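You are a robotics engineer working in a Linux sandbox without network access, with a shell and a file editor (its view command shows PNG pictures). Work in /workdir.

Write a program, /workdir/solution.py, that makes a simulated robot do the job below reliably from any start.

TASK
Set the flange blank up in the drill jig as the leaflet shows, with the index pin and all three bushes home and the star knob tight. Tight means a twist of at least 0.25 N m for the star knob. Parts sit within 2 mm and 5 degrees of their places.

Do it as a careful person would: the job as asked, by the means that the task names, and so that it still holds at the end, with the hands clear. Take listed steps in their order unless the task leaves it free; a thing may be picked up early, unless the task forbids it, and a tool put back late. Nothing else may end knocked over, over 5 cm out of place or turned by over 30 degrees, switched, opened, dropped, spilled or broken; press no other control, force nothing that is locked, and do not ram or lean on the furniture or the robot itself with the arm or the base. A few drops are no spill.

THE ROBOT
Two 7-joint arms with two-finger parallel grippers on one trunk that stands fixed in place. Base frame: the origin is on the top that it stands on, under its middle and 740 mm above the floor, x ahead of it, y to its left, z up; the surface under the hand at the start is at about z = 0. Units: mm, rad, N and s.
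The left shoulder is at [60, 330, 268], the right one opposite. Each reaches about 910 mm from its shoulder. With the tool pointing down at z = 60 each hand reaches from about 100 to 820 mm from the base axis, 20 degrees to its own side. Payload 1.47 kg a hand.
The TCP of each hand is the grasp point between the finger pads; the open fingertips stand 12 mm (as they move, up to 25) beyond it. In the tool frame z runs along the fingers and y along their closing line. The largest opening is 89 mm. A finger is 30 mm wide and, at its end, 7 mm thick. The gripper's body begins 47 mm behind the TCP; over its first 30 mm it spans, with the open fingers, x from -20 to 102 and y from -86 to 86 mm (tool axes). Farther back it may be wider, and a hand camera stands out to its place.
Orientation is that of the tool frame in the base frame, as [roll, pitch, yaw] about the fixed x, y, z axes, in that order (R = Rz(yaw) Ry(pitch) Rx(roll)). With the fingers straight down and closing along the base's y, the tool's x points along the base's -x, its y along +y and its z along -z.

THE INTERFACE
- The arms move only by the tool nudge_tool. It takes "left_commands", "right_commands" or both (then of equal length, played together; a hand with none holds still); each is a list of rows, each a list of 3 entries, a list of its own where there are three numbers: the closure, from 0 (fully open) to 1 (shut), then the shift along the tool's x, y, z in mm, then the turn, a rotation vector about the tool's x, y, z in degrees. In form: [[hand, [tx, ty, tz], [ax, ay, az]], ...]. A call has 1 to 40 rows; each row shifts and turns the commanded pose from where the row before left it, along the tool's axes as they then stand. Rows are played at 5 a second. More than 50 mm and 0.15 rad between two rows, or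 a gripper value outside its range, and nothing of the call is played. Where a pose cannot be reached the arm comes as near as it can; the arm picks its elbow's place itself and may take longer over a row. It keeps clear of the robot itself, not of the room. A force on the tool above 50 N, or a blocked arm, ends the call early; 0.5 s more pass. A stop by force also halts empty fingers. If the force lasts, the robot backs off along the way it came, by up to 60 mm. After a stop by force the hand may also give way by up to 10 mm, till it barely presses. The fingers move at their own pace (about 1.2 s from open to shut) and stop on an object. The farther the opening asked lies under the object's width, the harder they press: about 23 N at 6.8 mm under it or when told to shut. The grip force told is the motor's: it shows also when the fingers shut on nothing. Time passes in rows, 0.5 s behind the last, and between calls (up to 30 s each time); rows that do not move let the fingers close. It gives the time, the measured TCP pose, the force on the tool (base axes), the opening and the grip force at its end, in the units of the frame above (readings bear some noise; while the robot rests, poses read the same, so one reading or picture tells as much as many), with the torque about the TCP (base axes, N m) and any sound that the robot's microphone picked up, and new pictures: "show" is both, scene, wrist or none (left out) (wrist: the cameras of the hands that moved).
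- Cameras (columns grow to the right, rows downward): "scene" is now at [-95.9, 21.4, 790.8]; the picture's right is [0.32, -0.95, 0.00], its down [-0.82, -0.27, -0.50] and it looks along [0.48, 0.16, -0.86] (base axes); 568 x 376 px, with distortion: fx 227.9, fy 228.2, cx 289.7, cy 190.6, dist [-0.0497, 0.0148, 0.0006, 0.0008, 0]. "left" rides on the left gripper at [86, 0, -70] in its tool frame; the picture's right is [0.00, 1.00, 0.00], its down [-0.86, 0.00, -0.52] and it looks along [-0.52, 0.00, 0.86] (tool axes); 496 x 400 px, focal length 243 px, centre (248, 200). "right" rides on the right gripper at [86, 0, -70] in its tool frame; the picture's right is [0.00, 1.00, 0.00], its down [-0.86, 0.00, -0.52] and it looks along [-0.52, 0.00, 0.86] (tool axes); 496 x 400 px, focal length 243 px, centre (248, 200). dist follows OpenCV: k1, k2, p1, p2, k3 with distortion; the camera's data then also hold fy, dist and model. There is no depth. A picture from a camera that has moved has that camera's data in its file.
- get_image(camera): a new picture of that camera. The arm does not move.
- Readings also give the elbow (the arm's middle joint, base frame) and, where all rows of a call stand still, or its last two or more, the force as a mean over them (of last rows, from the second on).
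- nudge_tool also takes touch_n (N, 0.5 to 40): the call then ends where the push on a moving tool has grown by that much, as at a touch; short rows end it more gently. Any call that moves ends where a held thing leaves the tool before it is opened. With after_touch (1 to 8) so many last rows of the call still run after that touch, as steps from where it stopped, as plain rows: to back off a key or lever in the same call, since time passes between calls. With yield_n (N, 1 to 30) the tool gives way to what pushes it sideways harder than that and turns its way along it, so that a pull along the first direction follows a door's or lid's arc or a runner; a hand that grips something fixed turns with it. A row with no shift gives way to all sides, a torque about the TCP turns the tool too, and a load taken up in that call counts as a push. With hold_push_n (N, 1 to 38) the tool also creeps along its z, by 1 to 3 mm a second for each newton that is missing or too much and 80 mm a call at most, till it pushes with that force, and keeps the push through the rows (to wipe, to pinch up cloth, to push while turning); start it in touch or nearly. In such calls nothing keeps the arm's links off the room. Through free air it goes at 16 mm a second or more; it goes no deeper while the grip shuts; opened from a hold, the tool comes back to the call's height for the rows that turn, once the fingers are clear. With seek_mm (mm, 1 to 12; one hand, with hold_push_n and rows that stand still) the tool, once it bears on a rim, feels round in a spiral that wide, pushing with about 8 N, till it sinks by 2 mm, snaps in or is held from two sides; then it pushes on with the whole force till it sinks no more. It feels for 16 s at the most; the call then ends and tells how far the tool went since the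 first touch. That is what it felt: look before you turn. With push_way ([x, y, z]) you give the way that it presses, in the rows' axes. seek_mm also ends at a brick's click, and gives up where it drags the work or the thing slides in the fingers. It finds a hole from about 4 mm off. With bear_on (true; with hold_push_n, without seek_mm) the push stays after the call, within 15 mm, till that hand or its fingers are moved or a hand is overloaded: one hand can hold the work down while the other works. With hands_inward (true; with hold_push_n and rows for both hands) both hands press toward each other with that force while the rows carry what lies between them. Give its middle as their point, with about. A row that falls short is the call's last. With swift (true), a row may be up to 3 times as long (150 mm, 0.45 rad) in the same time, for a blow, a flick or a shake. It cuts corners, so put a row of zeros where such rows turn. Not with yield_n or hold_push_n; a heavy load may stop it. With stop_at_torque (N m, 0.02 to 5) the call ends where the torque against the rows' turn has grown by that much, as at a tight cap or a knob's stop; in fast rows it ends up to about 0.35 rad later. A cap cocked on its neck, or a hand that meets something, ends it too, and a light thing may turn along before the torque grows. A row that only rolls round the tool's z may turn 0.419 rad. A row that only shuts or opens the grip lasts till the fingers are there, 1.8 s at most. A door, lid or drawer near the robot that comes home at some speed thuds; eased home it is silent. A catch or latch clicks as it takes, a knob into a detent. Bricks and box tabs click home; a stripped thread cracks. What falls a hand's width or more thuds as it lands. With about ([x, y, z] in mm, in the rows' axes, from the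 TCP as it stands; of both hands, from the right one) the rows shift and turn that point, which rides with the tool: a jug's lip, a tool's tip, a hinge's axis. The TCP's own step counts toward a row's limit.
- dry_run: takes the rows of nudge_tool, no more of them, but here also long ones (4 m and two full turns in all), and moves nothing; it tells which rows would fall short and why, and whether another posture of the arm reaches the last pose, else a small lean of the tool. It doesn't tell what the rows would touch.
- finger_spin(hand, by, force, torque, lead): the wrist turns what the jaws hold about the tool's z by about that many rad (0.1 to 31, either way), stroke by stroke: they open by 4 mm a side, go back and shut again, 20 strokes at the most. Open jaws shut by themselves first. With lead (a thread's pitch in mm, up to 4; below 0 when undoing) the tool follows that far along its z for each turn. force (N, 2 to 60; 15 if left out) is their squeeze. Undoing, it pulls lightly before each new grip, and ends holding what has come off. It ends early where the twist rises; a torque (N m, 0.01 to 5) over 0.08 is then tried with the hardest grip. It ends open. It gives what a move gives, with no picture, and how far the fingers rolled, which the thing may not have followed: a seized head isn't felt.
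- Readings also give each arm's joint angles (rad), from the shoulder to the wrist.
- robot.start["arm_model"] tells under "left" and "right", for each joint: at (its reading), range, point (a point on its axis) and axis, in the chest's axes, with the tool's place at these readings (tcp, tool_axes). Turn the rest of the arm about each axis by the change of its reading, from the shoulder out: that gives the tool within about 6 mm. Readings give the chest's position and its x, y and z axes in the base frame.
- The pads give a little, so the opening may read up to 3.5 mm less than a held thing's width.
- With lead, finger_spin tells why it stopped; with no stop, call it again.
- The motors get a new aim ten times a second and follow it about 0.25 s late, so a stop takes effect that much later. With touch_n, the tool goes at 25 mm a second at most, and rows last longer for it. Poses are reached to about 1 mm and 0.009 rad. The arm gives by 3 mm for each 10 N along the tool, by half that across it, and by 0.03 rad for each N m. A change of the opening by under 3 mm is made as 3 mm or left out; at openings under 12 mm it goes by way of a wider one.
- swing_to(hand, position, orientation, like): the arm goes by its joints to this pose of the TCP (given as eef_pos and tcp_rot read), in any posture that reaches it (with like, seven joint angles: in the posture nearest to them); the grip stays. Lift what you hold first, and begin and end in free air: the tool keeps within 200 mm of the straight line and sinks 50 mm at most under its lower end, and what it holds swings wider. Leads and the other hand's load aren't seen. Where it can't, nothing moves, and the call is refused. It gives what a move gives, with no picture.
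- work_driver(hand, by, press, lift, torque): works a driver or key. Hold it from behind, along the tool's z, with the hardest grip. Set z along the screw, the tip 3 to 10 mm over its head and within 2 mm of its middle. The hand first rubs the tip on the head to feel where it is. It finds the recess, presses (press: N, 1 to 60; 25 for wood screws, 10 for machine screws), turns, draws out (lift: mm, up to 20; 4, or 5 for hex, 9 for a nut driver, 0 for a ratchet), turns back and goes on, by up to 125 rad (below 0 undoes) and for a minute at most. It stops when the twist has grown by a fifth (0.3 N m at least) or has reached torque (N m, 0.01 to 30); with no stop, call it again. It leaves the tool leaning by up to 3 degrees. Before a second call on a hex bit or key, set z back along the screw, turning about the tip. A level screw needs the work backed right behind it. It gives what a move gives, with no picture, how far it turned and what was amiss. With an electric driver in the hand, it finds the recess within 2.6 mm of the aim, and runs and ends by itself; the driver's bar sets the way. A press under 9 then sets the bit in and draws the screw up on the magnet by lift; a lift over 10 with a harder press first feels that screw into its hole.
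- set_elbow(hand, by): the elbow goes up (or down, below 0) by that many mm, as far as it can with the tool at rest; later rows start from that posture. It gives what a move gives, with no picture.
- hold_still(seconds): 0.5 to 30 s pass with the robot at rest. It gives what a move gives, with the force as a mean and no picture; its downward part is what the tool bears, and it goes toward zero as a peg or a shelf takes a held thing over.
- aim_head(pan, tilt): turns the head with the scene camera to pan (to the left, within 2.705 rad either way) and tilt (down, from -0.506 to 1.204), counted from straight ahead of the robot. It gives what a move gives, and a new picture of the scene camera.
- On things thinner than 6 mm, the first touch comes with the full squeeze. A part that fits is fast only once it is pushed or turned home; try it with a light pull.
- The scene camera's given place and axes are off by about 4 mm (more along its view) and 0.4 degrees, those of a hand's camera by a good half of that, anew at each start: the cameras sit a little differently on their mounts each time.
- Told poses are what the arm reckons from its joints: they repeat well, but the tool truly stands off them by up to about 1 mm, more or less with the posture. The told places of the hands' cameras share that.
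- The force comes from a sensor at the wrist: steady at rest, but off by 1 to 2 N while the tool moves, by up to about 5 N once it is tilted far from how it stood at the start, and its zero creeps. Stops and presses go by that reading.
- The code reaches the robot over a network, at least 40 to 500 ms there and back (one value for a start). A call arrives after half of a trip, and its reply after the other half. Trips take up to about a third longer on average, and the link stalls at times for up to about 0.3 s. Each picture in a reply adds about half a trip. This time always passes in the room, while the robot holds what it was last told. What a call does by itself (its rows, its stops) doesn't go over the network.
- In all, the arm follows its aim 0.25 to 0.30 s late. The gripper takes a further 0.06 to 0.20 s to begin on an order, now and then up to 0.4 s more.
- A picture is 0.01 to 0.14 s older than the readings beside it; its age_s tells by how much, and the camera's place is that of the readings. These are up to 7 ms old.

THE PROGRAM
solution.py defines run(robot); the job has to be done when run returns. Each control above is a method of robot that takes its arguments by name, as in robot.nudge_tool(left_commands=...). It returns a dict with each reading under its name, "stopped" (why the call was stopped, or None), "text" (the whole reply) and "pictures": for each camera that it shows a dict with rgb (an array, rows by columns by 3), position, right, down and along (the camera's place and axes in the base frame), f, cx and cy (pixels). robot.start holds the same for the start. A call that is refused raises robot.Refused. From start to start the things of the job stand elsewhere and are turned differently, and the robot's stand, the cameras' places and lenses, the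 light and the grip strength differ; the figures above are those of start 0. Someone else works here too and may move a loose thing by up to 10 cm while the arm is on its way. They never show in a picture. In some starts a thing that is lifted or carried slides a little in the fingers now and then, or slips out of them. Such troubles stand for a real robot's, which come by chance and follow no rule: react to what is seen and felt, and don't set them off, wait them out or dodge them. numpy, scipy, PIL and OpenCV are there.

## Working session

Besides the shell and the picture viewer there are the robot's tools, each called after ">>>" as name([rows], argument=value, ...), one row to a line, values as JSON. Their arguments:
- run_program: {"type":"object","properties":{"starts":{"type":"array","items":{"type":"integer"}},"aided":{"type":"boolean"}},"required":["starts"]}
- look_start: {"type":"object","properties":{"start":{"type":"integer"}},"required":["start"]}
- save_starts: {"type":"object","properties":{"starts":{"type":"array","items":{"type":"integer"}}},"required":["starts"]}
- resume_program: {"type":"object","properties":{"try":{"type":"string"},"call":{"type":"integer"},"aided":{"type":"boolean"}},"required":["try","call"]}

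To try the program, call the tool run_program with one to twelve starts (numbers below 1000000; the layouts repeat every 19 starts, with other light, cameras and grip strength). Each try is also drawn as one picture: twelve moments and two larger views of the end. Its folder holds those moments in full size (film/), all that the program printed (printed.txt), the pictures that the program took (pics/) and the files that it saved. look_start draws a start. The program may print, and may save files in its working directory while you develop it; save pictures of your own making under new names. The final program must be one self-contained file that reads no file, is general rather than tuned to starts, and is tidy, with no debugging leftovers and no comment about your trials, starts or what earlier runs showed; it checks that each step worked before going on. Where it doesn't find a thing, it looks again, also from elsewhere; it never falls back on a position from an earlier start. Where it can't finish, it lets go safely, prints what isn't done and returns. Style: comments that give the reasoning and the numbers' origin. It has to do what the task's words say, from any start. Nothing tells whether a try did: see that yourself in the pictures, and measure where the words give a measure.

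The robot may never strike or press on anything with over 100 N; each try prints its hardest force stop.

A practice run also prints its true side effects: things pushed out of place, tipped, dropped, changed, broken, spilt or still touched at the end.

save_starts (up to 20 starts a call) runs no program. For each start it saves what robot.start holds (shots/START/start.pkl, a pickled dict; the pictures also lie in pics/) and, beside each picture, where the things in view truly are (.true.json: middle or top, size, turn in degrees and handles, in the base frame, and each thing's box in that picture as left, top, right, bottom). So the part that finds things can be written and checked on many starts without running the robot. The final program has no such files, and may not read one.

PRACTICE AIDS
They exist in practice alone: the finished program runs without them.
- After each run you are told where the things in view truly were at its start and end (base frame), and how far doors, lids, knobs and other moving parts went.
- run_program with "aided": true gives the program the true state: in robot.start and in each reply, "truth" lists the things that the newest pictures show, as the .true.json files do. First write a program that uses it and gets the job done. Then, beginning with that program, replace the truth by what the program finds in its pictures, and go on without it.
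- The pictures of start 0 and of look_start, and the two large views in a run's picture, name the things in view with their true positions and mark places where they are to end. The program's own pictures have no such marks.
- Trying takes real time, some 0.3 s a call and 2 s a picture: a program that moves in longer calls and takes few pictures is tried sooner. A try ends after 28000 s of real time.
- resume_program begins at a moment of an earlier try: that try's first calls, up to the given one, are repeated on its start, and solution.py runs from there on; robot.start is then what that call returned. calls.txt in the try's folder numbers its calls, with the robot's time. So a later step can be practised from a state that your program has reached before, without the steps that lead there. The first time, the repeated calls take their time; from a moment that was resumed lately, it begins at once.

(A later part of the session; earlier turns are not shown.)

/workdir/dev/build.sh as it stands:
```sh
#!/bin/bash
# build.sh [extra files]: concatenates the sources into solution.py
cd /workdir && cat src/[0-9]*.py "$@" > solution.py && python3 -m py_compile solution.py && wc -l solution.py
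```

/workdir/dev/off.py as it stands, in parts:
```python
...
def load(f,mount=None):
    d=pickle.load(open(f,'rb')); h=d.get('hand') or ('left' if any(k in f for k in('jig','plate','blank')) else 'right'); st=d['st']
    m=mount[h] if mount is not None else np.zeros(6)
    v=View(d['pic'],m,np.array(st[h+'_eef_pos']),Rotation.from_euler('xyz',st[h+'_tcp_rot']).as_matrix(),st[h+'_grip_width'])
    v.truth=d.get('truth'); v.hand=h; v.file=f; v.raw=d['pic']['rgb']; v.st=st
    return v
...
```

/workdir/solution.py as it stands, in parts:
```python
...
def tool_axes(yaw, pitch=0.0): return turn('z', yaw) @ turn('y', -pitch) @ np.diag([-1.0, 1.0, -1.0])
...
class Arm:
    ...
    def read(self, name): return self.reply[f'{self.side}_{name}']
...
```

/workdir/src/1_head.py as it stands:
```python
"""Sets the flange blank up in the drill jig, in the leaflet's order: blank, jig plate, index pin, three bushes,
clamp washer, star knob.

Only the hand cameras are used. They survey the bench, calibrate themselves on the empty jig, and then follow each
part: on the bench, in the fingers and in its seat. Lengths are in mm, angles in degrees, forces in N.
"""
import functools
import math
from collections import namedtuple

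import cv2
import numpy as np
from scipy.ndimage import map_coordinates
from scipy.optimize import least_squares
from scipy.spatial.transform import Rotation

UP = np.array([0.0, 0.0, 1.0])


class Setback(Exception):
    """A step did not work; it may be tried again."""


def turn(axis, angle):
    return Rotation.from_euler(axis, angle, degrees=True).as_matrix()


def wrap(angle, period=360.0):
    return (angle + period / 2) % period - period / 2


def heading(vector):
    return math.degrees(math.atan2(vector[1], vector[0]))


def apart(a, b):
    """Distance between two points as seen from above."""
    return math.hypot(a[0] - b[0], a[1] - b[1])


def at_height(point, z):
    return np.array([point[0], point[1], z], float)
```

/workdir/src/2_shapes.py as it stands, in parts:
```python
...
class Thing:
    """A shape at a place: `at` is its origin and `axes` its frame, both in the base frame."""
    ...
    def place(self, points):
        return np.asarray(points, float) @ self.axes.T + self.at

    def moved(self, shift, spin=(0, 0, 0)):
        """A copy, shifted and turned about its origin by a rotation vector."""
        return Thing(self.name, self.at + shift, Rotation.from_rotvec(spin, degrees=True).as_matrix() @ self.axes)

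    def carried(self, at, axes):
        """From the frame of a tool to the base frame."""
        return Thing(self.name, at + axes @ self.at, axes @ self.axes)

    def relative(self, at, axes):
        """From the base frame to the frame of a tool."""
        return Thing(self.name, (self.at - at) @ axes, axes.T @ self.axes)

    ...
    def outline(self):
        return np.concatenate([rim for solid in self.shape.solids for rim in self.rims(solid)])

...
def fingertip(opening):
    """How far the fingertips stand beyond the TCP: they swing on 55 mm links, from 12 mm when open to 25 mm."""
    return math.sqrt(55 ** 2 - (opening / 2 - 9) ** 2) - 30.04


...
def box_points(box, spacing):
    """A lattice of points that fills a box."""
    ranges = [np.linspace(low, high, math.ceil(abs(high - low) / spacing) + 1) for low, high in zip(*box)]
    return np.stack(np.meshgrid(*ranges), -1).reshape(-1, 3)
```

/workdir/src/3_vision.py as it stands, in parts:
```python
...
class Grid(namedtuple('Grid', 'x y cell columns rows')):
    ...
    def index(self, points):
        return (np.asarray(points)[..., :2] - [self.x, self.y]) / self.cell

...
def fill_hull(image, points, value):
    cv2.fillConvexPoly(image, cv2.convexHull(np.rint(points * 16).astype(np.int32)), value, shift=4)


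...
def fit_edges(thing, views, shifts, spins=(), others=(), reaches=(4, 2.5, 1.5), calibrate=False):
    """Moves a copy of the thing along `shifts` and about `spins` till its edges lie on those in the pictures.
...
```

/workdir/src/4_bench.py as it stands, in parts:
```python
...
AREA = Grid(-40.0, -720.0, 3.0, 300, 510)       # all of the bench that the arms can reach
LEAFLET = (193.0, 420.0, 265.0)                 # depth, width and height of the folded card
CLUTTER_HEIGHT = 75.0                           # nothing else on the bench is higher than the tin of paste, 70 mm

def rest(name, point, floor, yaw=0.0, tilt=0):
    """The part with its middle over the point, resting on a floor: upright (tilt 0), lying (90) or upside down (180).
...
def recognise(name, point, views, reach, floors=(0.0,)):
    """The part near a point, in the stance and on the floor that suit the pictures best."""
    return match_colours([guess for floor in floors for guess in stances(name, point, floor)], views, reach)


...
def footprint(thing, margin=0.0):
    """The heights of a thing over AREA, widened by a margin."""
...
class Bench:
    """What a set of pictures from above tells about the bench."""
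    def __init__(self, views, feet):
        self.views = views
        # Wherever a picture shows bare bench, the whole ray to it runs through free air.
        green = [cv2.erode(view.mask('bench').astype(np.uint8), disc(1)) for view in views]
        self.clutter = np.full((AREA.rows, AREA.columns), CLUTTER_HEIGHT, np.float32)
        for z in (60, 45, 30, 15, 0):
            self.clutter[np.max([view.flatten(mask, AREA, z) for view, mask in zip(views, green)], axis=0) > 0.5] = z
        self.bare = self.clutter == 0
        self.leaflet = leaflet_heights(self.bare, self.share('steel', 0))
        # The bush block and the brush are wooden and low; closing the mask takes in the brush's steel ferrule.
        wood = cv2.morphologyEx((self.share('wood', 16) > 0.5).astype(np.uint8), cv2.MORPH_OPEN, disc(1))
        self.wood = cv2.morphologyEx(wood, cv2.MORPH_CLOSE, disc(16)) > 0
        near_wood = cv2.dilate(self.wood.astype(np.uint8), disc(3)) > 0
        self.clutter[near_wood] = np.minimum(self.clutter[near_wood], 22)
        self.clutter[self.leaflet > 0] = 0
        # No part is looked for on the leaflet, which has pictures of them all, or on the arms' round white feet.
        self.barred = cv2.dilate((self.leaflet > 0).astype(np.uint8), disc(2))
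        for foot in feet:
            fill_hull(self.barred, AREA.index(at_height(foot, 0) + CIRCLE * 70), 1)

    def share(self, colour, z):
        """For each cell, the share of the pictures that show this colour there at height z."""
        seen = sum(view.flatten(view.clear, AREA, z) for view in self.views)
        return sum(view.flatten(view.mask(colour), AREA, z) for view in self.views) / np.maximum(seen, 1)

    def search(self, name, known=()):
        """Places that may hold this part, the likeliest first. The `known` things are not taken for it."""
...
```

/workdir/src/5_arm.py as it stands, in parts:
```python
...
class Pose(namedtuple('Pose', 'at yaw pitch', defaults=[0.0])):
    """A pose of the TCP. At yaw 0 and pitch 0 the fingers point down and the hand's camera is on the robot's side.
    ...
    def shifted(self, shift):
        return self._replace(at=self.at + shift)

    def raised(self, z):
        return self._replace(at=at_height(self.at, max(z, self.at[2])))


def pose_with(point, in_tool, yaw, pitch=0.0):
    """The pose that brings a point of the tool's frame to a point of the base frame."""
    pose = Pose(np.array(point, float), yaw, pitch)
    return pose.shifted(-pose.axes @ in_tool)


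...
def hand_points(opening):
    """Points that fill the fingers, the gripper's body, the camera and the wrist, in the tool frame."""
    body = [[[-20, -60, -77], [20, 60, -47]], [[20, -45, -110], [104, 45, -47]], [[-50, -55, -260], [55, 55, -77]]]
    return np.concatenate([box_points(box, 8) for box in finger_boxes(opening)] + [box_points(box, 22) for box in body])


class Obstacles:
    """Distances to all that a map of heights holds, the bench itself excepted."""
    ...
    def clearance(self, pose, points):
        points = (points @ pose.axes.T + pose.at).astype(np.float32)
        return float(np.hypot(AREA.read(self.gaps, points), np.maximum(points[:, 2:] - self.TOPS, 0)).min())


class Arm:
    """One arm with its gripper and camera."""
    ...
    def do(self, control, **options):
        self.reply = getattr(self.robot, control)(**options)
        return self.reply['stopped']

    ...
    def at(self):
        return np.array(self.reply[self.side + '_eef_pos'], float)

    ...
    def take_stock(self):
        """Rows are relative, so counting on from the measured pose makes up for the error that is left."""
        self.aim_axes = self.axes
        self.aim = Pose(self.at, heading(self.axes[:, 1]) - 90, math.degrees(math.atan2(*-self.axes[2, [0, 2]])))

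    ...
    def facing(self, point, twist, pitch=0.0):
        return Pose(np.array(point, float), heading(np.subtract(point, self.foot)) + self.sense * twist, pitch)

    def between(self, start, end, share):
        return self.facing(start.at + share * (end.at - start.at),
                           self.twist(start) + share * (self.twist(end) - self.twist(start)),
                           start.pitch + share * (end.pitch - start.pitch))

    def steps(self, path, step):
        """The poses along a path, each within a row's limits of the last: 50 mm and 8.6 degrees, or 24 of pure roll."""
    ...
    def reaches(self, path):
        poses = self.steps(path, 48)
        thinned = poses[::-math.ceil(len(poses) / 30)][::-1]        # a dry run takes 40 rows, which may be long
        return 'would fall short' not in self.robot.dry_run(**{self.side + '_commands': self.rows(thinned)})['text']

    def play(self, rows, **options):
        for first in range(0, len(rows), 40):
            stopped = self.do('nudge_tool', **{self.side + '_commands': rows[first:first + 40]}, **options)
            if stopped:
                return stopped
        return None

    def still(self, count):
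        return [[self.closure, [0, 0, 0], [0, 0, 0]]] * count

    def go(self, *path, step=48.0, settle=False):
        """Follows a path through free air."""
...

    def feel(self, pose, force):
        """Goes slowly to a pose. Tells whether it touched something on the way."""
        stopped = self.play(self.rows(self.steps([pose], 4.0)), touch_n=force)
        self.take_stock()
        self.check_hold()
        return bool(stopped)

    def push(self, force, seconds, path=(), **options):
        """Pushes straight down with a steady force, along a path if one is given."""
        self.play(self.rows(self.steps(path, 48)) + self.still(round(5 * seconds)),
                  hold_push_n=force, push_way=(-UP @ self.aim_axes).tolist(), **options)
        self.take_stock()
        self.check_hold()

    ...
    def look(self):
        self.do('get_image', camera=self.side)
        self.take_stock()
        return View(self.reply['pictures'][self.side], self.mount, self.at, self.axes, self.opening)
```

View /workdir/pics/a.png

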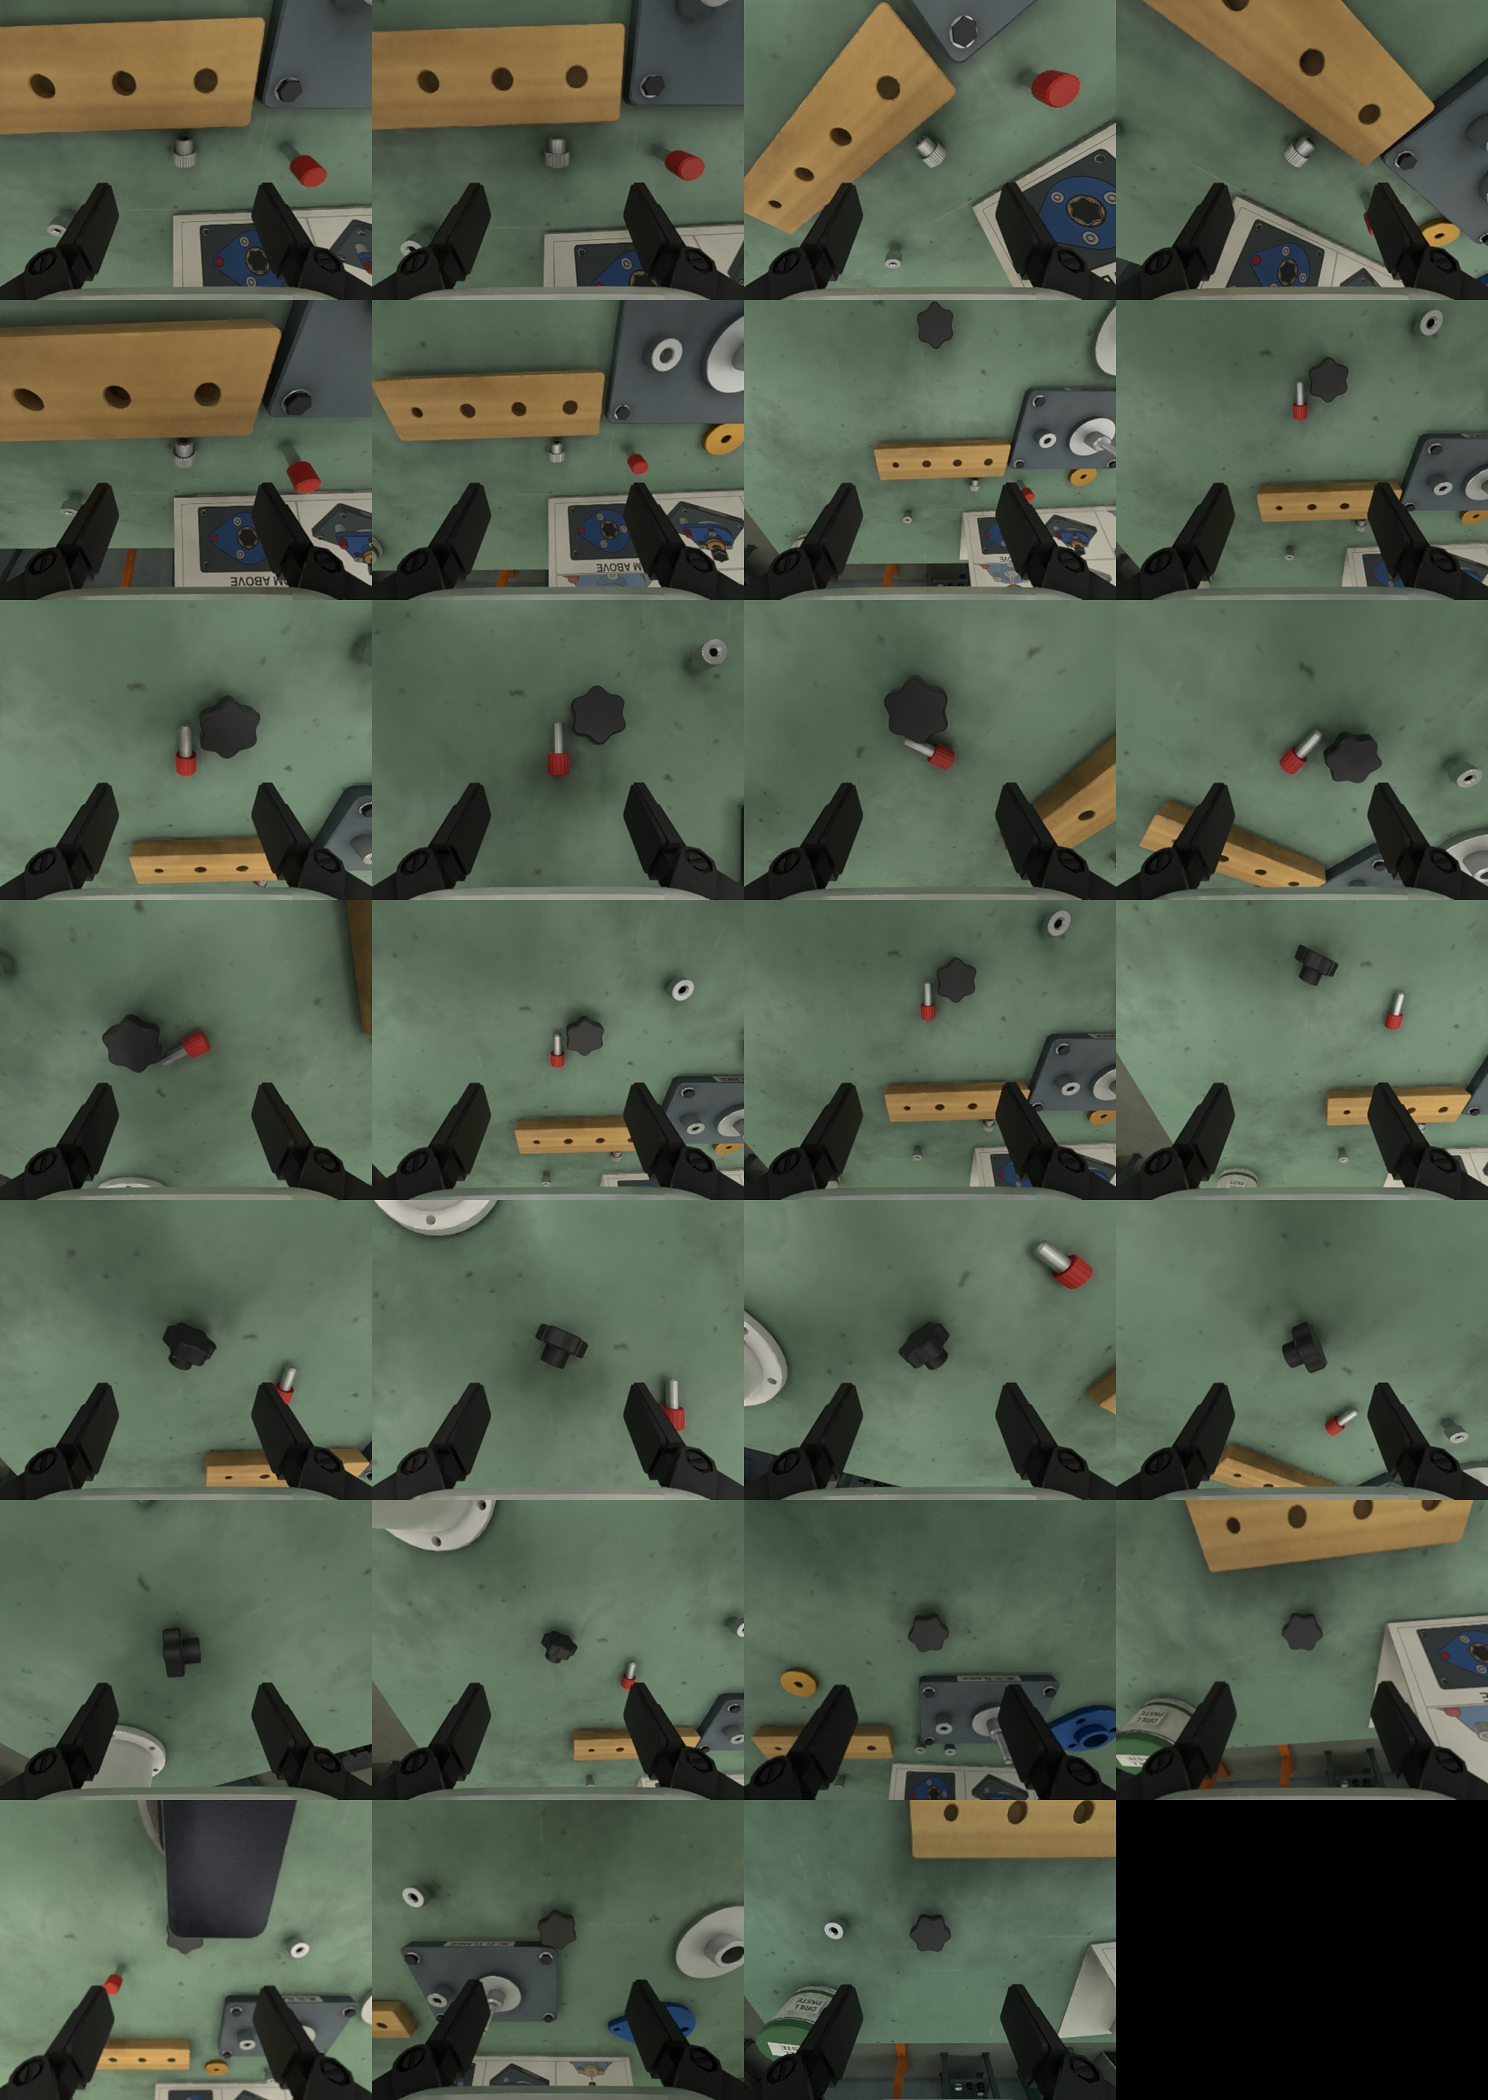

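```bash
cd /workdir && python3 - <<'EOF'
p='src/1_head.py'; s=open(p).read()
s=s.replace('''class Setback(Exception):
    """A step did not work; it may be tried again."""
''','''class Setback(Exception):
    """A step did not work; it may be tried again."""


class Slipped(Setback):
    """The part has left the fingers."""
''')
open(p,'w').write(s)
EOF
cat > src/6_job.py <<'EOF'
# ---------------------------------------------------------------------------------------------------------------------
# The job

# The leaflet's steps: the part, where its foot ends in the jig's frame, and the height at which the foot meets what
# guides it (spigot, hub, plate or stud). The knob's place is where it starts on the thread.
Step = namedtuple('Step', 'name place entry')
STEPS = [Step('flange blank', [0, 0, 26], 46), Step('jig plate', [0, 0, 36], 56), Step('index pin', [POST, 0, 22], 48),
         *[Step('drill bush', hole + 37 * UP, 48) for hole in BUSH_HOLES],
         Step('clamp washer', [0, 0, 62], 82), Step('star knob', [0, 0, 80], 82)]
KNOB_HOME = 71.0        # the top of the washer

# A grip takes the point at height `along` on the part's axis, `aside` along the tool's x and `depth` within the
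# fingertips. The depths keep the fingers about 2 mm off the bench and off the part's shoulder.
Grip = namedtuple('Grip', 'width along aside depth pitch', defaults=[0, 0, 0])
UPRIGHT = {'flange blank': Grip(36, 13), 'jig plate': Grip(48, 14.5), 'index pin': Grip(17.5, 28.5),
           'drill bush': Grip(20, 13, -2), 'clamp washer': Grip(46, 1.8), 'star knob': Grip(39.5, 13)}
LYING = {'index pin': Grip(17.5, 35, 0, 7), 'drill bush': Grip(20, 17, 0, 8), 'star knob': Grip(43, 21, 0, 12)}
# The hand clears the bench from a pitch of -60 to one of +30, which is just enough to stand a lying part up.
TO_STAND = {'index pin': Grip(17.5, 35, -10, 6.3, -60), 'drill bush': Grip(20, 17, -8, 4.5, -60),
            'star knob': Grip(43, 21, -1, 13, -60)}
# For a part that is upside down: a grip, and the pitch at which it is laid on its side.
TO_LAY = {'index pin': (Grip(17.5, 35, -8, 7), -60), 'drill bush': (Grip(20, 17, -8, 4), -60),
          'star knob': (Grip(22, 7, -11, 4, -60), 30)}

CARRY = 150.0           # TCP height at which every held part clears the stud (82) and the tin (70)
CAMERA = np.array([86.0, 0.0, -70.0])
MAST_RADIUS = 65.0      # the post under the head, at the base frame's origin


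def grip_pose(part, grip, yaw):
    return pose_with(part.place(grip.along * UP), [grip.aside, 0, fingertip(grip.width) - grip.depth], yaw, grip.pitch)


def upright_pitch(held):
    """The pitch at which a held part stands upright."""
    return math.degrees(math.atan2(*-held.axes[[0, 2], 2]))


class Job:
    def __init__(self, robot):
        self.robot = robot
        self.arms = [Arm(robot, 'left'), Arm(robot, 'right')]
        self.bench = self.walls = self.jig = None
        self.done = 0           # steps
        self.loose = []         # the parts that are not in their seats, where they were last seen
        self.surveys = 0

    # ----- what stands where

    def seat(self, step):
        return Thing(step.name, self.jig.place(step.place), self.jig.axes)

    def assembly(self):
        return [self.jig] + [self.seat(step) for step in STEPS[:self.done]]

    def landmark(self):
        """The widest thing in the jig that lies open to view."""
        return self.assembly()[min(self.done, 2)]

    def follow(self, landmark):
        """Takes the jig's place from the landmark's. The seats of pin and bushes turn with the plate."""
        self.jig = Thing('jig', at_height(landmark.at, 0), landmark.axes)

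    def obstacles(self, but=None):
        things = [thing for thing in self.assembly() + self.loose if thing is not but]
        return Obstacles(np.max([self.bench.clutter, self.bench.walls, *map(footprint, things)], axis=0))

    def survey(self):
        """Photographs the whole bench from 400 mm up and finds the jig and all loose parts."""
        views = []
        shift = [(0, 0), (-40, 70), (15, -70)][self.surveys % 3]       # each time from other places
        self.surveys += 1
        for arm, outer, inner in zip(self.arms, (480, -330), (200, -60)):
            self.make_room(arm)
            for x, y, pitch in ((270, outer, -25), (445, outer, -10), (445, inner, -10), (270, inner, -25)):
                spot = np.array([x + shift[0], y + shift[1], 400])
                try:
                    arm.go(pose_with(spot, CAMERA, arm.facing(spot + [70, 0, 0], 25).yaw, pitch))
                except Setback:
                    pass        # a picture from where the hand got to serves as well
                views.append(arm.look())
        self.bench = Bench(views, [arm.foot for arm in self.arms])
        self.walls = Obstacles(self.bench.walls)
        if not self.jig:
            self.jig = next((jig for jig in self.bench.search('jig') if jig.match > 0.3), None)
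            if not self.jig:
                raise Setback('the jig was not found')
        self.loose = []
        wanted = [step.name for step in STEPS[self.done:]]
        for name in dict.fromkeys(wanted):
            found = self.bench.search(name, self.assembly() + self.loose)
            self.loose += [part for part in found[:wanted.count(name)] if part.match > 0.15]
        self.bench.forget(self.assembly() + self.loose)

    def calibrate(self, arm):
        """Finds how the camera really sits on the hand, from views of the jig at three yaws and two heights."""
        views = []
        for twist, z in ((40, 230), (40, 140), (130, 140), (220, 140)):
            pose = arm.facing(at_height(self.jig.at, z), twist)
            self.travel(arm, pose)
            views.append(arm.look())
        landmark = self.landmark()
        others = self.assembly()[self.done and min(self.done, 2) + 1 or 1:]
        landmark = fit_edges(landmark, views, np.eye(3)[:2], [UP], others, (8, 5, 3, 2, 1.5), calibrate=True)
        if landmark.match < 0.4:
            arm.mount[:] = 0
            raise Setback(f'the {arm.side} camera could not be calibrated')
        self.follow(landmark)

    # ----- getting about

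    def parking(self, arm):
        return arm.facing([280, 620 * arm.sense, 320], 30)

    def make_room(self, arm):
        for other in self.arms:
            if other is not arm and apart(other.aim.at, self.parking(other).at) > 30:
                self.travel(other, self.parking(other))

    def route(self, arm, goal):
        """Up to carrying height, across, and down; round the leaflet, the mast and the arm's foot if need be."""
        start, end = arm.aim.raised(CARRY), goal.raised(CARRY)
        if apart(start.at, end.at) < 10 and abs(arm.twist(start) - arm.twist(end)) < 10:
            return [goal]
        if not self.walls:
            return [start, end, goal]
        points = np.concatenate([hand_points(89), *([arm.held.outline()] if arm.held else [])])
        needed = min(20, *[self.walls.clearance(pose, points) - 3 for pose in (start, end)])
        reach = min(200, *[apart(pose.at, arm.foot) - 5 for pose in (start, end)])
        middle = arm.between(start, end, 0.5)
        spots = sorted(box_points([[200, -500, middle.at[2]], [500, 600, middle.at[2]]], 100),
                       key=lambda spot: apart(start.at, spot) + apart(spot, end.at))
        detours = [[arm.facing(spot, arm.twist(middle), middle.pitch)] for spot in spots[:16]]
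        # The last resort turns the hand only at the point between.
        detours += [[arm.facing(spot, arm.twist(pose), pose.pitch) for pose in (start, end)] for spot in spots[:16]]
        for detour in [[], *detours]:
            path = [start, *detour, end]
            if all(apart(pose.at, arm.foot) > reach and self.walls.clearance(pose, points) > needed
                   for pose in arm.steps(path, 48)[len(arm.steps([start], 48)):]):
                return path + [goal]
        raise Setback('there is no clear way')

    def travel(self, arm, goal):
        arm.go(*self.route(arm, goal), settle=True)

    def can_reach(self, arm, pose):
        try:
            return arm.reaches(self.route(arm, pose))
        except Setback:
            return False

    # ----- taking a part

    def plan(self, part, grip, yaws, least=-1.0):
        """Chooses the arm, the pose and the opening for a grip: first for room round the hand, then for ease."""
        def effort(arm):
            distance = apart(part.at, arm.foot)
            return max(0, 240 - distance, distance - 560) + 60 * (apart(arm.aim.at, self.parking(arm).at) < 30)

        obstacles = self.obstacles(but=part)
        for arm in sorted(self.arms, key=effort):
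            options = []
            for yaw in yaws:
                pose = grip_pose(part, grip, yaw)
                twists = [arm.twist(pose)]
                if part.name == 'jig plate':        # the grip also settles the hand's yaw in the jig
                    twists.append(arm.twist(Pose(self.jig.at, yaw + self.jig.yaw - part.yaw)))
                if min(twists) < 25 or max(twists) > 335:
                    continue
                turning = np.abs(np.diff([arm.twist(arm.aim), *twists])).sum()
                for spare in (22, 12):
                    room = obstacles.clearance(pose, hand_points(grip.width + spare))
                    if room > least:
                        options.append((min(room, 12) + spare / 4 - turning / 100, pose, grip.width + spare))
            if options:
                self.make_room(arm)
            for _, pose, opening in sorted(options, key=lambda option: -option[0])[:12]:
                if self.can_reach(arm, pose):
                    return arm, pose, opening
        raise Setback(f'no hand can get at the {part.name}')

    def floors(self, part):
        """The heights on which a part at this place may rest."""
        heights = {0.0, max(round(part.outline()[:, 2].min()), 0.0)}
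        for thing in self.assembly() + self.loose:
            if thing is not part:
                heights.add(float(AREA.read(footprint(thing, 3), part.middle)))
        return sorted(heights | ({21.0} if AREA.read(self.bench.wood, part.middle) else set()))

    def sight(self, part, views, reach):
        """Finds the part anew in close views, and notes where it is, or that it is gone."""
        seen = recognise(part.name, part.middle, views, reach, self.floors(part))
        self.loose.remove(part)
        if seen.match < 0.2:
            raise Setback(f'the {part.name} is not where it was')
        if len(views) > 1 and seen.tilt < 45:
            fitted = fit_edges(seen, views, np.eye(3), [UP])
            seen = fitted if fitted.match > 0.3 else seen
        self.loose.append(seen)
        return seen

    def approach(self, part, grip, yaws, least=-1.0):
        """Goes to just above the part, looking at it twice on the way. Returns the arm and the part as now seen."""
        arm, pose, opening = self.plan(part, grip, yaws, least)
        if not arm.mount.any():
            self.calibrate(arm)
            arm, pose, opening = self.plan(part, grip, yaws, least)
        arm.closure = 1 - opening / 89
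        self.travel(arm, pose.raised(CARRY))
        views = [arm.look()]
        seen = self.sight(part, views, 40)
        if apart(seen.middle, part.middle) < 12:
            lift = max(part.outline()[:, 2].max(), seen.outline()[:, 2].max()) + 42 - pose.at[2]
            arm.go(pose.shifted(at_height(seen.middle - part.middle, lift)), settle=True)
            views.append(arm.look())
            seen = self.sight(seen, views, 8)
        return arm, seen

    def pick(self, arm, part, grip):
        """Grips the part with the hand that is just above it, and lifts it a little."""
        yaw = arm.aim.yaw
        if 45 < part.tilt < 135:
            yaw += wrap(heading(part.axes[:, 2]) - yaw, 180)
        pose = grip_pose(part, grip, yaw)
        arm.go(pose._replace(at=at_height(pose.at, arm.aim.at[2] - 10)))
        if arm.feel(pose, 6) and arm.at[2] > pose.at[2] + 3:
            raise Setback(f'something is in the way of the fingers at the {part.name}')
        arm.grip(0)
        arm.take_stock()
        if not -5 < arm.opening - grip.width < 4.5:
            raise Setback(f'the fingers did not get the {part.name}')
        arm.held = part.relative(arm.at, arm.axes)
        arm.held.at[1] -= arm.held.place(grip.along * UP)[1]        # the jaws centre it
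        self.loose.remove(part)

    def fetch(self, name):
        """Gets a part into a hand, upright. Returns that arm."""
        for _ in range(10):
            parts = [part for part in self.loose if part.name == name]
            if not parts:
                self.survey()
                continue
            part = max(parts, key=lambda part: (part.tilt < 45, part.match))
            grip, yaws = UPRIGHT[name], range(0, 360, 15)
            if name == 'star knob':     # across its flats
                yaws = [part.yaw + angle for angle in range(0, 360, 60)]
            if part.tilt > 45 and name in LYING:
                self.turn_over(part)
                continue
            arm, seen = self.approach(part, grip, yaws)
            if apart(seen.middle, part.middle) < 12 and seen.tilt < 45:
                self.pick(arm, seen, grip)
                return arm
        raise Setback(f'the {name} could not be taken')

    def turn_over(self, part):
        """One move on the way from upside down to lying, to lying within the leaning hand's reach, to upright."""
        name, way = part.name, heading(part.axes[:, 2])
        if part.tilt > 135:
            moves = [(*TO_LAY[name], range(0, 360, 15), -1)]
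        else:
            moves = [(TO_STAND[name], 30, [way], 5), (LYING[name], 0, [way, way + 180], -1)]
        for grip, pitch, yaws, least in moves:
            try:
                self.plan(part, grip, yaws, least)
            except Setback:
                continue
            arm, seen = self.approach(part, grip, yaws, least)
            if apart(seen.middle, part.middle) < 12 and seen.axes[:, 2] @ part.axes[:, 2] > 0.9:
                self.pick(arm, seen, grip)
                self.set_down(arm, pitch)
            return
        raise Setback(f'no hand can get at the {name}')

    def set_down(self, arm, pitch):
        """Puts the held part on a free patch of the bench, from where it can be taken as it then lies."""
        held, obstacles = arm.held, self.obstacles()
        points = np.concatenate([hand_points(round(arm.opening) + 22), held.outline()])
        size = np.linalg.norm(held.outline() - held.middle, axis=1).max()
        spots = [spot for spot in box_points([[160, -480, 0], [600, 560, 0]], 40)
                 if AREA.read(obstacles.gaps, spot)[0] > size + 30 and 260 < apart(spot, arm.foot) < 600]
        for spot in sorted(spots, key=lambda spot: apart(spot, arm.at)):
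            for twist in sorted(range(45, 316, 45), key=lambda twist: abs(twist - arm.twist(arm.aim))):
                pose = pose_with(spot, held.middle, arm.facing(spot, twist).yaw, pitch)
                pose = pose.shifted(-(points @ pose.axes[2] + pose.at[2]).min() * UP)
                axes = pose.axes @ held.axes
                if axes[2, 2] > 0.7:
                    part, poses = rest(held.name, spot, 0, heading(axes[:, 0])), [pose]
                else:
                    part = rest(held.name, spot, 0, heading(axes[:, 2]), 90)
                    poses = [pose, grip_pose(part, TO_STAND[held.name], heading(axes[:, 2]))]
                if (all(obstacles.clearance(each, points) > 12 and 25 < arm.twist(each) < 335 for each in poses)
                        and all(self.can_reach(arm, each) for each in poses)):
                    self.travel(arm, pose.shifted(12 * UP))
                    arm.feel(pose.shifted(-4 * UP), 3)
                    self.let_go(arm)
                    self.loose.append(part)
                    return
        raise Setback(f'there is no room to put the {held.name} down')

    def let_go(self, arm):
        arm.held = None
        arm.grip(arm.opening + 16)
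        arm.take_stock()
        arm.go(arm.aim.shifted(45 * UP), step=23, settle=True)

    # ----- fitting a part

    def fitting(self, arm, step, yaw):
        """The pose in which the held part is in its seat."""
        return pose_with(self.seat(step).at, arm.held.at, yaw, upright_pitch(arm.held))

    def fitting_yaw(self, arm, step):
        if step.name == 'jig plate':
            return self.jig.yaw - heading(Pose(UP, 0, upright_pitch(arm.held)).axes @ arm.held.axes[:, 0])
        if step.name == 'drill bush':       # the fingers go either side of the hole, clear of the collar
            yaws = [heading(self.seat(step).at - self.jig.at) + angle for angle in (180, 0)]
        else:
            yaws = range(0, 360, 15)
        obstacles, points = self.obstacles(), hand_points(UPRIGHT[step.name].width + 16)

        def merit(yaw):
            pose = self.fitting(arm, step, yaw)
            twist = arm.twist(pose)
            return (25 < twist < 335, min(obstacles.clearance(pose, points), 10) - abs(twist - arm.twist(arm.aim)) / 100)

        return max(yaws, key=merit)

    def check_grip(self, arm, view):
        """Sees whether the part has slid in the fingers."""
        part = arm.held.carried(view.tool_at, view.tool_axes)
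        x, y, z = view.tool_axes.T
        fits = [fit_edges(part.moved(z * slide), [view], [x / 6, y, z], [z, y / 6]) for slide in (0, 4, 8)]
        best = max(fits, key=lambda fit: fit.match)
        if best.match > 0.4:
            arm.held = best.relative(view.tool_at, view.tool_axes)

    def insert(self, arm, step):
        """Lowers the held part into its seat, and feels for the seat if it does not go in."""
        for _ in range(2):
            self.travel(arm, self.fitting(arm, step, self.fitting_yaw(arm, step)).raised(CARRY))
            view = arm.look()
            self.check_grip(arm, view)
            if self.done > 1:
                held = arm.held.carried(view.tool_at, view.tool_axes)
                plate = fit_edges(self.landmark(), [view], np.eye(3)[:2], [UP], self.assembly()[3:] + [held])
                if plate.match > 0.4:
                    self.follow(plate)
            pose = self.fitting(arm, step, self.fitting_yaw(arm, step) if step.name == 'jig plate' else arm.aim.yaw)
            way = step.entry + 5 - step.place[2]
            arm.go(pose.raised(CARRY), pose.shifted(way * UP), step=30, settle=True)
            arm.go(pose.shifted((way - 1) * UP))
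            arm.push(8, 1 + way / 16)
            for _ in range(2):
                if arm.at[2] < pose.at[2] + 2:
                    return
                arm.push(8, 0.6, seek_mm=4)
            if arm.at[2] < pose.at[2] + 2:
                return
            arm.go(arm.aim.raised(CARRY), step=20)
        raise Setback(f'the {step.name} does not go in')

    def check_seat(self, arm, step):
        """Looks whether the part, now let go, is in its seat."""
        seat = self.seat(step)
        seen = fit_edges(seat, [arm.look()], [UP, *np.eye(3)[:2] / 6], [UP], self.assembly())
        askew = abs(wrap(seen.yaw - seat.yaw)) if step.name == 'jig plate' else 0
        if seen.match < 0.3 or np.linalg.norm(seen.at - seat.at) > 2 or askew > 2:
            self.loose.append(seen if seen.match > 0.3 else seat)
            raise Setback(f'the {step.name} is not home')

    def tighten(self, arm, step):
        """Screws the knob down: 9 mm at a pitch of 1.5 mm, six turns."""
        arm.held = None
        for _ in range(5):
            stopped = arm.do('finger_spin', hand=arm.side, by=20, force=20, torque=0.5, lead=1.5)
            arm.take_stock()
            if stopped:
                break
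        arm.closure = 1 - arm.opening / 89
        self.let_go(arm)
        self.check_seat(arm, step._replace(place=[0, 0, KNOB_HOME]))

    def recover(self):
        """Leaves both hands empty and off the bench."""
        for arm in self.arms:
            if arm.held and arm.opening > 8:
                self.set_down(arm, upright_pitch(arm.held))
            arm.held = None
            if arm.aim.at[2] < CARRY - 5:
                self.let_go(arm)
                arm.go(arm.aim.raised(CARRY))

    def work(self):
        for arm in self.arms:
            arm.unfold(self.parking(arm))
        setbacks = 0
        while self.done < len(STEPS) and setbacks < 8:
            step = STEPS[self.done]
            try:
                self.recover()
                arm = self.fetch(step.name)
                self.insert(arm, step)
                if step.name == 'star knob':
                    self.tighten(arm, step)
                else:
                    self.let_go(arm)
                    self.check_seat(arm, step)
                self.done, setbacks = self.done + 1, 0
            except Setback as setback:
                print(setback)
                setbacks += 1


def run(robot):
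    job = Job(robot)
    job.work()
    for arm in job.arms:
        job.travel(arm, job.parking(arm))
    for step in STEPS[job.done:]:
        print(f'Not done: the {step.name} is not fitted.')
EOF
python3 - <<'EOF'
p='/workdir/src/5_arm.py'; s=open(p).read()
s=s.replace('''    def feel(self''','''    def unfold(self, pose):
        """Goes to a pose with the elbow straight above the arm's line, which leaves all joints the most play."""
        like = [-math.radians(heading(pose.at - self.foot)), -0.3, 0, 2.05, 0, 1.3,
                math.radians(self.sense * (self.twist(pose) - 180))]
        self.do('swing_to', hand=self.side, position=pose.at.tolist(), like=like,
                orientation=Rotation.from_matrix(pose.axes).as_euler('xyz').tolist())
        self.take_stock()

    def feel(self''')
open(p,'w').write(s)
p='/workdir/src/4_bench.py'; s=open(p).read()
s=s.replace('''        self.clutter[self.leaflet > 0] = 0
''','''        self.clutter[self.leaflet > 0] = 0
        self.walls = self.leaflet.copy()        # all that is too tall to carry a part over
        fill_hull(self.walls, AREA.index(CIRCLE * MAST_RADIUS), LEAFLET[2])
''')
s=s.replace('''    def share(self''','''    def forget(self, things):
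        """Takes things whose shapes are known off the map of clutter, with the shadows that they cast on it."""
        for thing in things:
            self.clutter[footprint(thing, 12) > 0] = 0
        self.clutter[self.wood] = np.maximum(self.clutter[self.wood], 22)

    def share(self''')
s=s.replace("CLUTTER_HEIGHT = 75.0 ","MAST_RADIUS = 65.0                              # the post under the head, at the base frame's origin\nCLUTTER_HEIGHT = 75.0 ")
open(p,'w').write(s)
p='/workdir/src/6_job.py'; s=open(p).read()
s=s.replace("MAST_RADIUS = 65.0      # the post under the head, at the base frame's origin\n","")
open(p,'w').write(s)
EOF
python3 - <<'EOF'
import pickle,glob,numpy as np,math
for n in (0,1,2,3):
    d=pickle.load(open(f'/workdir/shots/{n}/start.pkl','rb'))
    print([ (d[s+'_eef_pos'],d[s+'_joint angles']) for s in('left','right')])
EOF
grep -h -A3 "finger_spin" runs/009_start12/calls.txt | head; tail -30 runs/009_start12/solution.py
```

```text
[([396.2, 239.5, 295.5], [1.41, -0.768, -0.831, 2.241, -0.543, 1.489, -2.351]), ([385.1, -69.4, 303.0], [0.646, -0.211, 0.026, 2.049, 0.007, 1.304, -2.471])]
[([457.9, 235.0, 304.9], [1.243, -0.387, -0.853, 2.058, -0.293, 1.356, -2.649]), ([368.5, -132.0, 347.6], [1.045, -0.41, -0.375, 2.068, -0.148, 1.461, -2.426])]
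[([318.0, 40.3, 380.5], [0.7, -0.291, 0.119, 1.901, 0.035, 1.531, -2.33]), ([375.1, -270.1, 346.7], [1.274, -0.798, -0.695, 2.161, -0.476, 1.639, -2.431])]
[([360.8, 153.1, 359.2], [1.063, -0.48, -0.398, 2.079, -0.182, 1.51, -2.424]), ([354.7, -166.9, 321.8], [1.065, -0.543, -0.428, 2.222, -0.216, 1.426, -2.414])]
138 288.5 s finger_spin
139 288.7 s get_image
140 352.7 s finger_spin
141 352.8 s get_image
142 378.9 s finger_spin
143 379.0 s get_image
144 391.8 s finger_spin
145 392.0 s get_image
146 393.6 s nudge_tool
147 394.9 s nudge_tool
        s.truth=o.get('truth')
        return p
    def look(b,h,target,d,yaw,pitch,name):
        R=TR(yaw,pitch)
        along=R@np.array([-0.517,0,0.856])
        cam=np.array(target,float)-along*d
        p=cam-R@np.array([86,0,-70.])
        q,Q=b.cmd[h]
        if np.linalg.norm((q-p)[:2])>70:
            b.move(h,[q[0],q[1],max(q[2],150)],Q)
            b.move(h,[p[0],p[1],max(p[2],150)],R)
        b.move(h,p,R)
        b.pic(h,name)
def run(robot):
    b=B(robot); h='right'
    def sh(o):
        b.up(o); b.cmd[h]=b.pose(h)
        print({k:v for k,v in o.items() if k not in('pictures','text','truth') and not k.startswith(('left','chest','head'))})
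    sh(robot.nudge_tool(right_commands=[[1,Z3,Z3]]*4,hold_push_n=4))
    sh(robot.nudge_tool(right_commands=[[1,Z3,[0,0,20]]]*9,hold_push_n=4,stop_at_torque=0.15))
    b.pic(h); print([t for t in b.truth if t['name']=='star knob'])
    for i in range(4):
        o=robot.finger_spin(hand=h,by=20,force=20,torque=0.45,lead=1.5); sh(o)
        b.pic(h); print([t for t in b.truth if t['name']=='star knob'])
    b.g[h]=0.3
    b.grip(h,1)
    for i in range(4):
        sh(robot.nudge_tool(right_commands=[[1,Z3,[0,0,1]]]*5+[[1,Z3,Z3]]*2,stop_at_torque=0.4))
        b.pic(h); print([t for t in b.truth if t['name']=='star knob'])
    b.grip(h,0.2); b.move(h,[390,50,200])
```

```bash
cd /workdir && python3 - <<'EOF'
p='/workdir/src/5_arm.py'; s=open(p).read()
s=s.replace('''        like = [-math.radians(heading(pose.at - self.foot)), -0.3, 0, 2.05, 0, 1.3,
                math.radians(self.sense * (self.twist(pose) - 180))]''','''        like = [-self.sense * math.radians(heading(pose.at - self.foot)), -0.3, 0, 2.05, 0, 1.3,
                math.radians(self.twist(pose) - 180)]''')
open(p,'w').write(s)
EOF
cat > dev/debug.py <<'EOF'


# ======================================= development only =======================================
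import pickle, sys, time, traceback
LOG = open('log.txt', 'w'); DEPTH = [0]; LAST = {'clock': 0, 'truth': None}
def f1(a, n=1): return '[' + ' '.join(f'{x:.{n}f}' for x in np.ravel(a)) + ']'
def short(o):
    if isinstance(o, Thing):
        return f"<{o.name.split()[-1]} {f1(o.at)} y{(o.yaw if not 45 < o.tilt < 135 else heading(o.axes[:, 2])):.1f} t{o.tilt:.1f} m{o.match:.2f}>"
    if isinstance(o, Pose): return f'P({f1(o.at)} y{wrap(o.yaw):.0f} p{o.pitch:.0f})'
    if isinstance(o, Arm): return o.side[0].upper()
    if isinstance(o, Step): return o.name.split()[-1]
    if isinstance(o, View): return f'v{o.number}'
    if isinstance(o, (Job, range, Grip)): return ''
    if isinstance(o, (list, tuple)): return '(' + ' '.join(short(x) for x in o[:8]) + ')'
    if isinstance(o, np.ndarray): return f1(o) if o.size < 7 else '#'
    if isinstance(o, float): return f'{o:.1f}'
    return str(o)
def log(*a): LOG.write(f"{LAST['clock']:6.1f} " + ' ' * DEPTH[0] + ' '.join(map(str, a)) + '\n'); LOG.flush()
def traced(owner, name, after=None, quiet=False):
    fn = getattr(owner, name)
    def wrapper(*a, **k):
        if not quiet: log('>', name, *[short(x) for x in a])
        DEPTH[0] += 1; t = time.process_time()
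        try: r = fn(*a, **k)
        except Setback as e:
            if not getattr(e, 'told', 0): log('!!', name, e); e.told = 1
            raise
        finally: DEPTH[0] -= 1
        dt = time.process_time() - t
        if r is not None or after: log('=', name, short(r) if r is not None else '', after(*a) if after else '', f'cpu{dt:.1f}' if dt > 0.7 else '')
        return r
    setattr(owner, name, wrapper)
_do = Arm.do
def do(self, control, **o):
    r = _do(self, control, **o); rep = self.reply; LAST['clock'] = rep['clock']
    if control != 'get_image':
        opts = {k: v for k, v in o.items() if k in ('touch_n', 'hold_push_n', 'seek_mm', 'by', 'torque')}
        extra = [f'{k}={v}' for k, v in rep.items() if 'since the first' in k or 'rolled' in k or 'sound' in k or 'heard' in k or 'micro' in k]
        log('.', short(self), control[:5], len(o.get(self.side + '_commands', [])), opts or '', f1(self.at), f'w{self.opening}', 'F' + f1(rep[self.side + '_force']),
            'J' + f1(rep[self.side + '_joint angles']), *extra, '| STOP ' + r[:230] if r else '')
    return r
Arm.do = do
_look = Arm.look; COUNT = [0]
def look(self):
    v = _look(self); COUNT[0] += 1; v.number = COUNT[0]; rep = self.reply; LAST['truth'] = rep.get('truth')
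    pickle.dump({'pic': rep['pictures'][self.side], 'hand': self.side, 'mount': self.mount.copy(), 'held': self.held and (self.held.name, self.held.at, self.held.axes),
                 'st': {k: x for k, x in rep.items() if k not in ('pictures', 'truth')}, 'truth': rep.get('truth')}, open(f'v{v.number:03d}.pkl', 'wb'))
    log('. look', short(v), short(self), short(self.aim))
    return v
Arm.look = look
def truth_near(name, at):
    c = [t for t in LAST['truth'] or [] if t['name'] == name]
    if not c: return ''
    t = min(c, key=lambda t: apart(t['centre'], at)); return f"TRUE {f1(t['centre'], 0)} y{t['yaw']} t{t['tilt']}"
_fit = fit_edges
def fit_edges(thing, views, *a, **k):
    r = _fit(thing, views, *a, **k)
    log('  fit', short(views), short(r), 'moved', f1((r.at - thing.at) @ (views[0].tool_axes if len(views) == 1 else np.eye(3))))
    return r
for _n in ('fetch', 'insert', 'turn_over', 'set_down', 'tighten', 'pick'): traced(Job, _n)
traced(Job, 'plan', quiet=True)
traced(Job, 'survey', lambda j: short([j.jig]) + ' '.join(short(p) for p in j.loose))
traced(Job, 'calibrate', lambda j, a: f1(a.mount, 2) + short(j.jig))
traced(Job, 'sight', lambda j, p, *a: truth_near(p.name, p.at), quiet=True)
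traced(Job, 'check_grip', lambda j, a, v: short(a.held) + f' pitch {upright_pitch(a.held):.1f} tcp {f1(a.at)} ' + truth_near(a.held.name, a.at), quiet=True)
traced(Job, 'check_seat', lambda j, a, s: truth_near(s.name, j.seat(s).at), quiet=True)
_run = run
def run(robot):
    try: _run(robot)
    except Exception: log(traceback.format_exc()); raise
    log('END'); print('clock', LAST['clock'])
EOF
dev/build.sh dev/debug.py
```

```text
1245 solution.py
```

>>> run_program(starts=[41,43], aided=true)

```text
start 41: the program crashed; ended at 8 s after 4 calls; force stops 0; side effects: none; picture: runs/012_start41/film.png
truly, at the start (base frame, mm): flange blank middle [244.0, 172.0, 15.0], turned 121.0 degrees; jig plate middle [392.0, 365.0, 13.0], turned 111.0 degrees; drill bush middle [311.0, -47.0, 12.0], turned -56.0 degrees; drill bush middle [285.0, -109.0, 12.0], turned 124.0 degrees; drill bush middle [479.0, 44.0, 12.0], turned 148.0 degrees; index pin middle [414.0, -83.0, 22.0], turned -179.0 degrees; clamp washer middle [260.0, -168.0, 5.0], turned -107.0 degrees; star knob middle [561.0, -253.0, 14.0], turned 21.0 degrees; flange jig leaflet middle [670.0, 52.0, 133.0], turned -92.0 degrees; bush block middle [460.0, -220.0, 11.0], turned -90.0 degrees
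truly, at the end (base frame, mm): flange blank middle [244.0, 172.0, 15.0], turned 121.0 degrees; jig plate middle [392.0, 365.0, 13.0], turned 111.0 degrees
Traceback (most recent call last):
  File "solution.py", line 1243, in run
    try: _run(robot)
         ~~~~^^^^^^^
  File "solution.py", line 1169, in run
    job.work()
    ~~~~~~~~^^
  File "solution.py", line 1154, in work
    arm = self.fetch(step.name)
  File "solution.py", line 1198, in wrapper
    try: r = fn(*a, **k)
             ~~^^^^^^^^^
  File "solution.py", line 993, in fetch
    self.survey()
    ~~~~~~~~~~~^^
  File "solution.py", line 1198, in wrapper
    try: r = fn(*a, **k)
             ~~^^^^^^^^^
  File "solution.py", line 833, in survey
    views.append(arm.look())
                 ~~~~~~~~^^
  File "solution.py", line 1219, in look
    v = _look(self); COUNT[0] += 1; v.number = COUNT[0]; rep = self.reply; LAST['truth'] = rep.get('truth')
  File "solution.py", line 749, in look
    self.do('get_image', camera=self.side)
    ~~~~~~~^^^^^^^^^^^^^^^^^^^^^^^^^^^^^^^
  File "solution.py", line 1209, in do
    r = _do(self, control, **o); rep = self.reply; LAST['clock'] = rep['clock']
                                                                   ~~~^^^^^^^^^
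KeyError: 'clock'

start 43: the program crashed; ended at 8 s after 4 calls; force stops 0; side effects: none; picture: runs/012_start43/film.png
truly, at the start (base frame, mm): flange blank middle [192.0, 288.0, 15.0], turned -46.0 degrees; jig plate middle [465.0, 530.0, 13.0], turned 118.0 degrees; drill bush middle [308.0, -43.0, 12.0], turned 53.0 degrees; drill bush middle [145.0, 174.0, 12.0], turned 76.0 degrees; drill bush middle [257.0, 2.0, 12.0], turned 23.0 degrees; index pin middle [210.0, 12.0, 22.0], turned 90.0 degrees; clamp washer middle [305.0, 65.0, 5.0], turned -24.0 degrees; star knob middle [319.0, -210.0, 14.0], turned 12.0 degrees; bush block middle [410.0, -70.0, 11.0], turned -90.0 degrees; flange jig leaflet middle [593.0, 130.0, 133.0], turned -98.0 degrees; sealed tin middle [650.0, -330.0, 35.0], turned -102.0 degrees
truly, at the end (base frame, mm): flange blank middle [192.0, 288.0, 15.0], turned -46.0 degrees; jig plate middle [465.0, 530.0, 13.0], turned 118.0 degrees; drill bush middle [308.0, -43.0, 12.0], turned 53.0 degrees; drill bush middle [145.0, 174.0, 12.0], turned 76.0 degrees; drill bush middle [257.0, 2.0, 12.0], turned 23.0 degrees; index pin middle [210.0, 12.0, 22.0], turned 90.0 degrees; clamp washer middle [305.0, 65.0, 5.0], turned -24.0 degrees; star knob middle [319.0, -210.0, 14.0], turned 12.0 degrees
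Traceback (most recent call last):
  File "solution.py", line 1243, in run
    try: _run(robot)
         ~~~~^^^^^^^
  File "solution.py", line 1169, in run
    job.work()
    ~~~~~~~~^^
  File "solution.py", line 1154, in work
    arm = self.fetch(step.name)
  File "solution.py", line 1198, in wrapper
    try: r = fn(*a, **k)
             ~~^^^^^^^^^
  File "solution.py", line 993, in fetch
    self.survey()
    ~~~~~~~~~~~^^
  File "solution.py", line 1198, in wrapper
    try: r = fn(*a, **k)
             ~~^^^^^^^^^
  File "solution.py", line 833, in survey
    views.append(arm.look())
                 ~~~~~~~~^^
  File "solution.py", line 1219, in look
    v = _look(self); COUNT[0] += 1; v.number = COUNT[0]; rep = self.reply; LAST['truth'] = rep.get('truth')
  File "solution.py", line 749, in look
    self.do('get_image', camera=self.side)
    ~~~~~~~^^^^^^^^^^^^^^^^^^^^^^^^^^^^^^^
  File "solution.py", line 1209, in do
    r = _do(self, control, **o); rep = self.reply; LAST['clock'] = rep['clock']
                                                                   ~~~^^^^^^^^^
KeyError: 'clock'
```

```bash
cd /workdir && python3 - <<'EOF'
p='/workdir/src/5_arm.py'; s=open(p).read()
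s=s.replace("        self.do('get_image', camera=self.side)\n","        self.play(self.still(1), show='wrist')\n")
open(p,'w').write(s)
p='/workdir/src/6_job.py'; s=open(p).read()
s=s.replace("arm.go(*self.route(arm, goal), settle=True)","arm.go(*self.route(arm, goal))")
s=s.replace("lift)), settle=True)","lift)))").replace("step=23, settle=True)","step=23)")
open(p,'w').write(s)
p='/workdir/dev/debug.py'; s=open(p).read()
s=s.replace("if control != 'get_image':","if 'show' not in o:")
open(p,'w').write(s)
EOF
dev/build.sh dev/debug.py; rm -rf runs/012_*
```

```text
1245 solution.py
```

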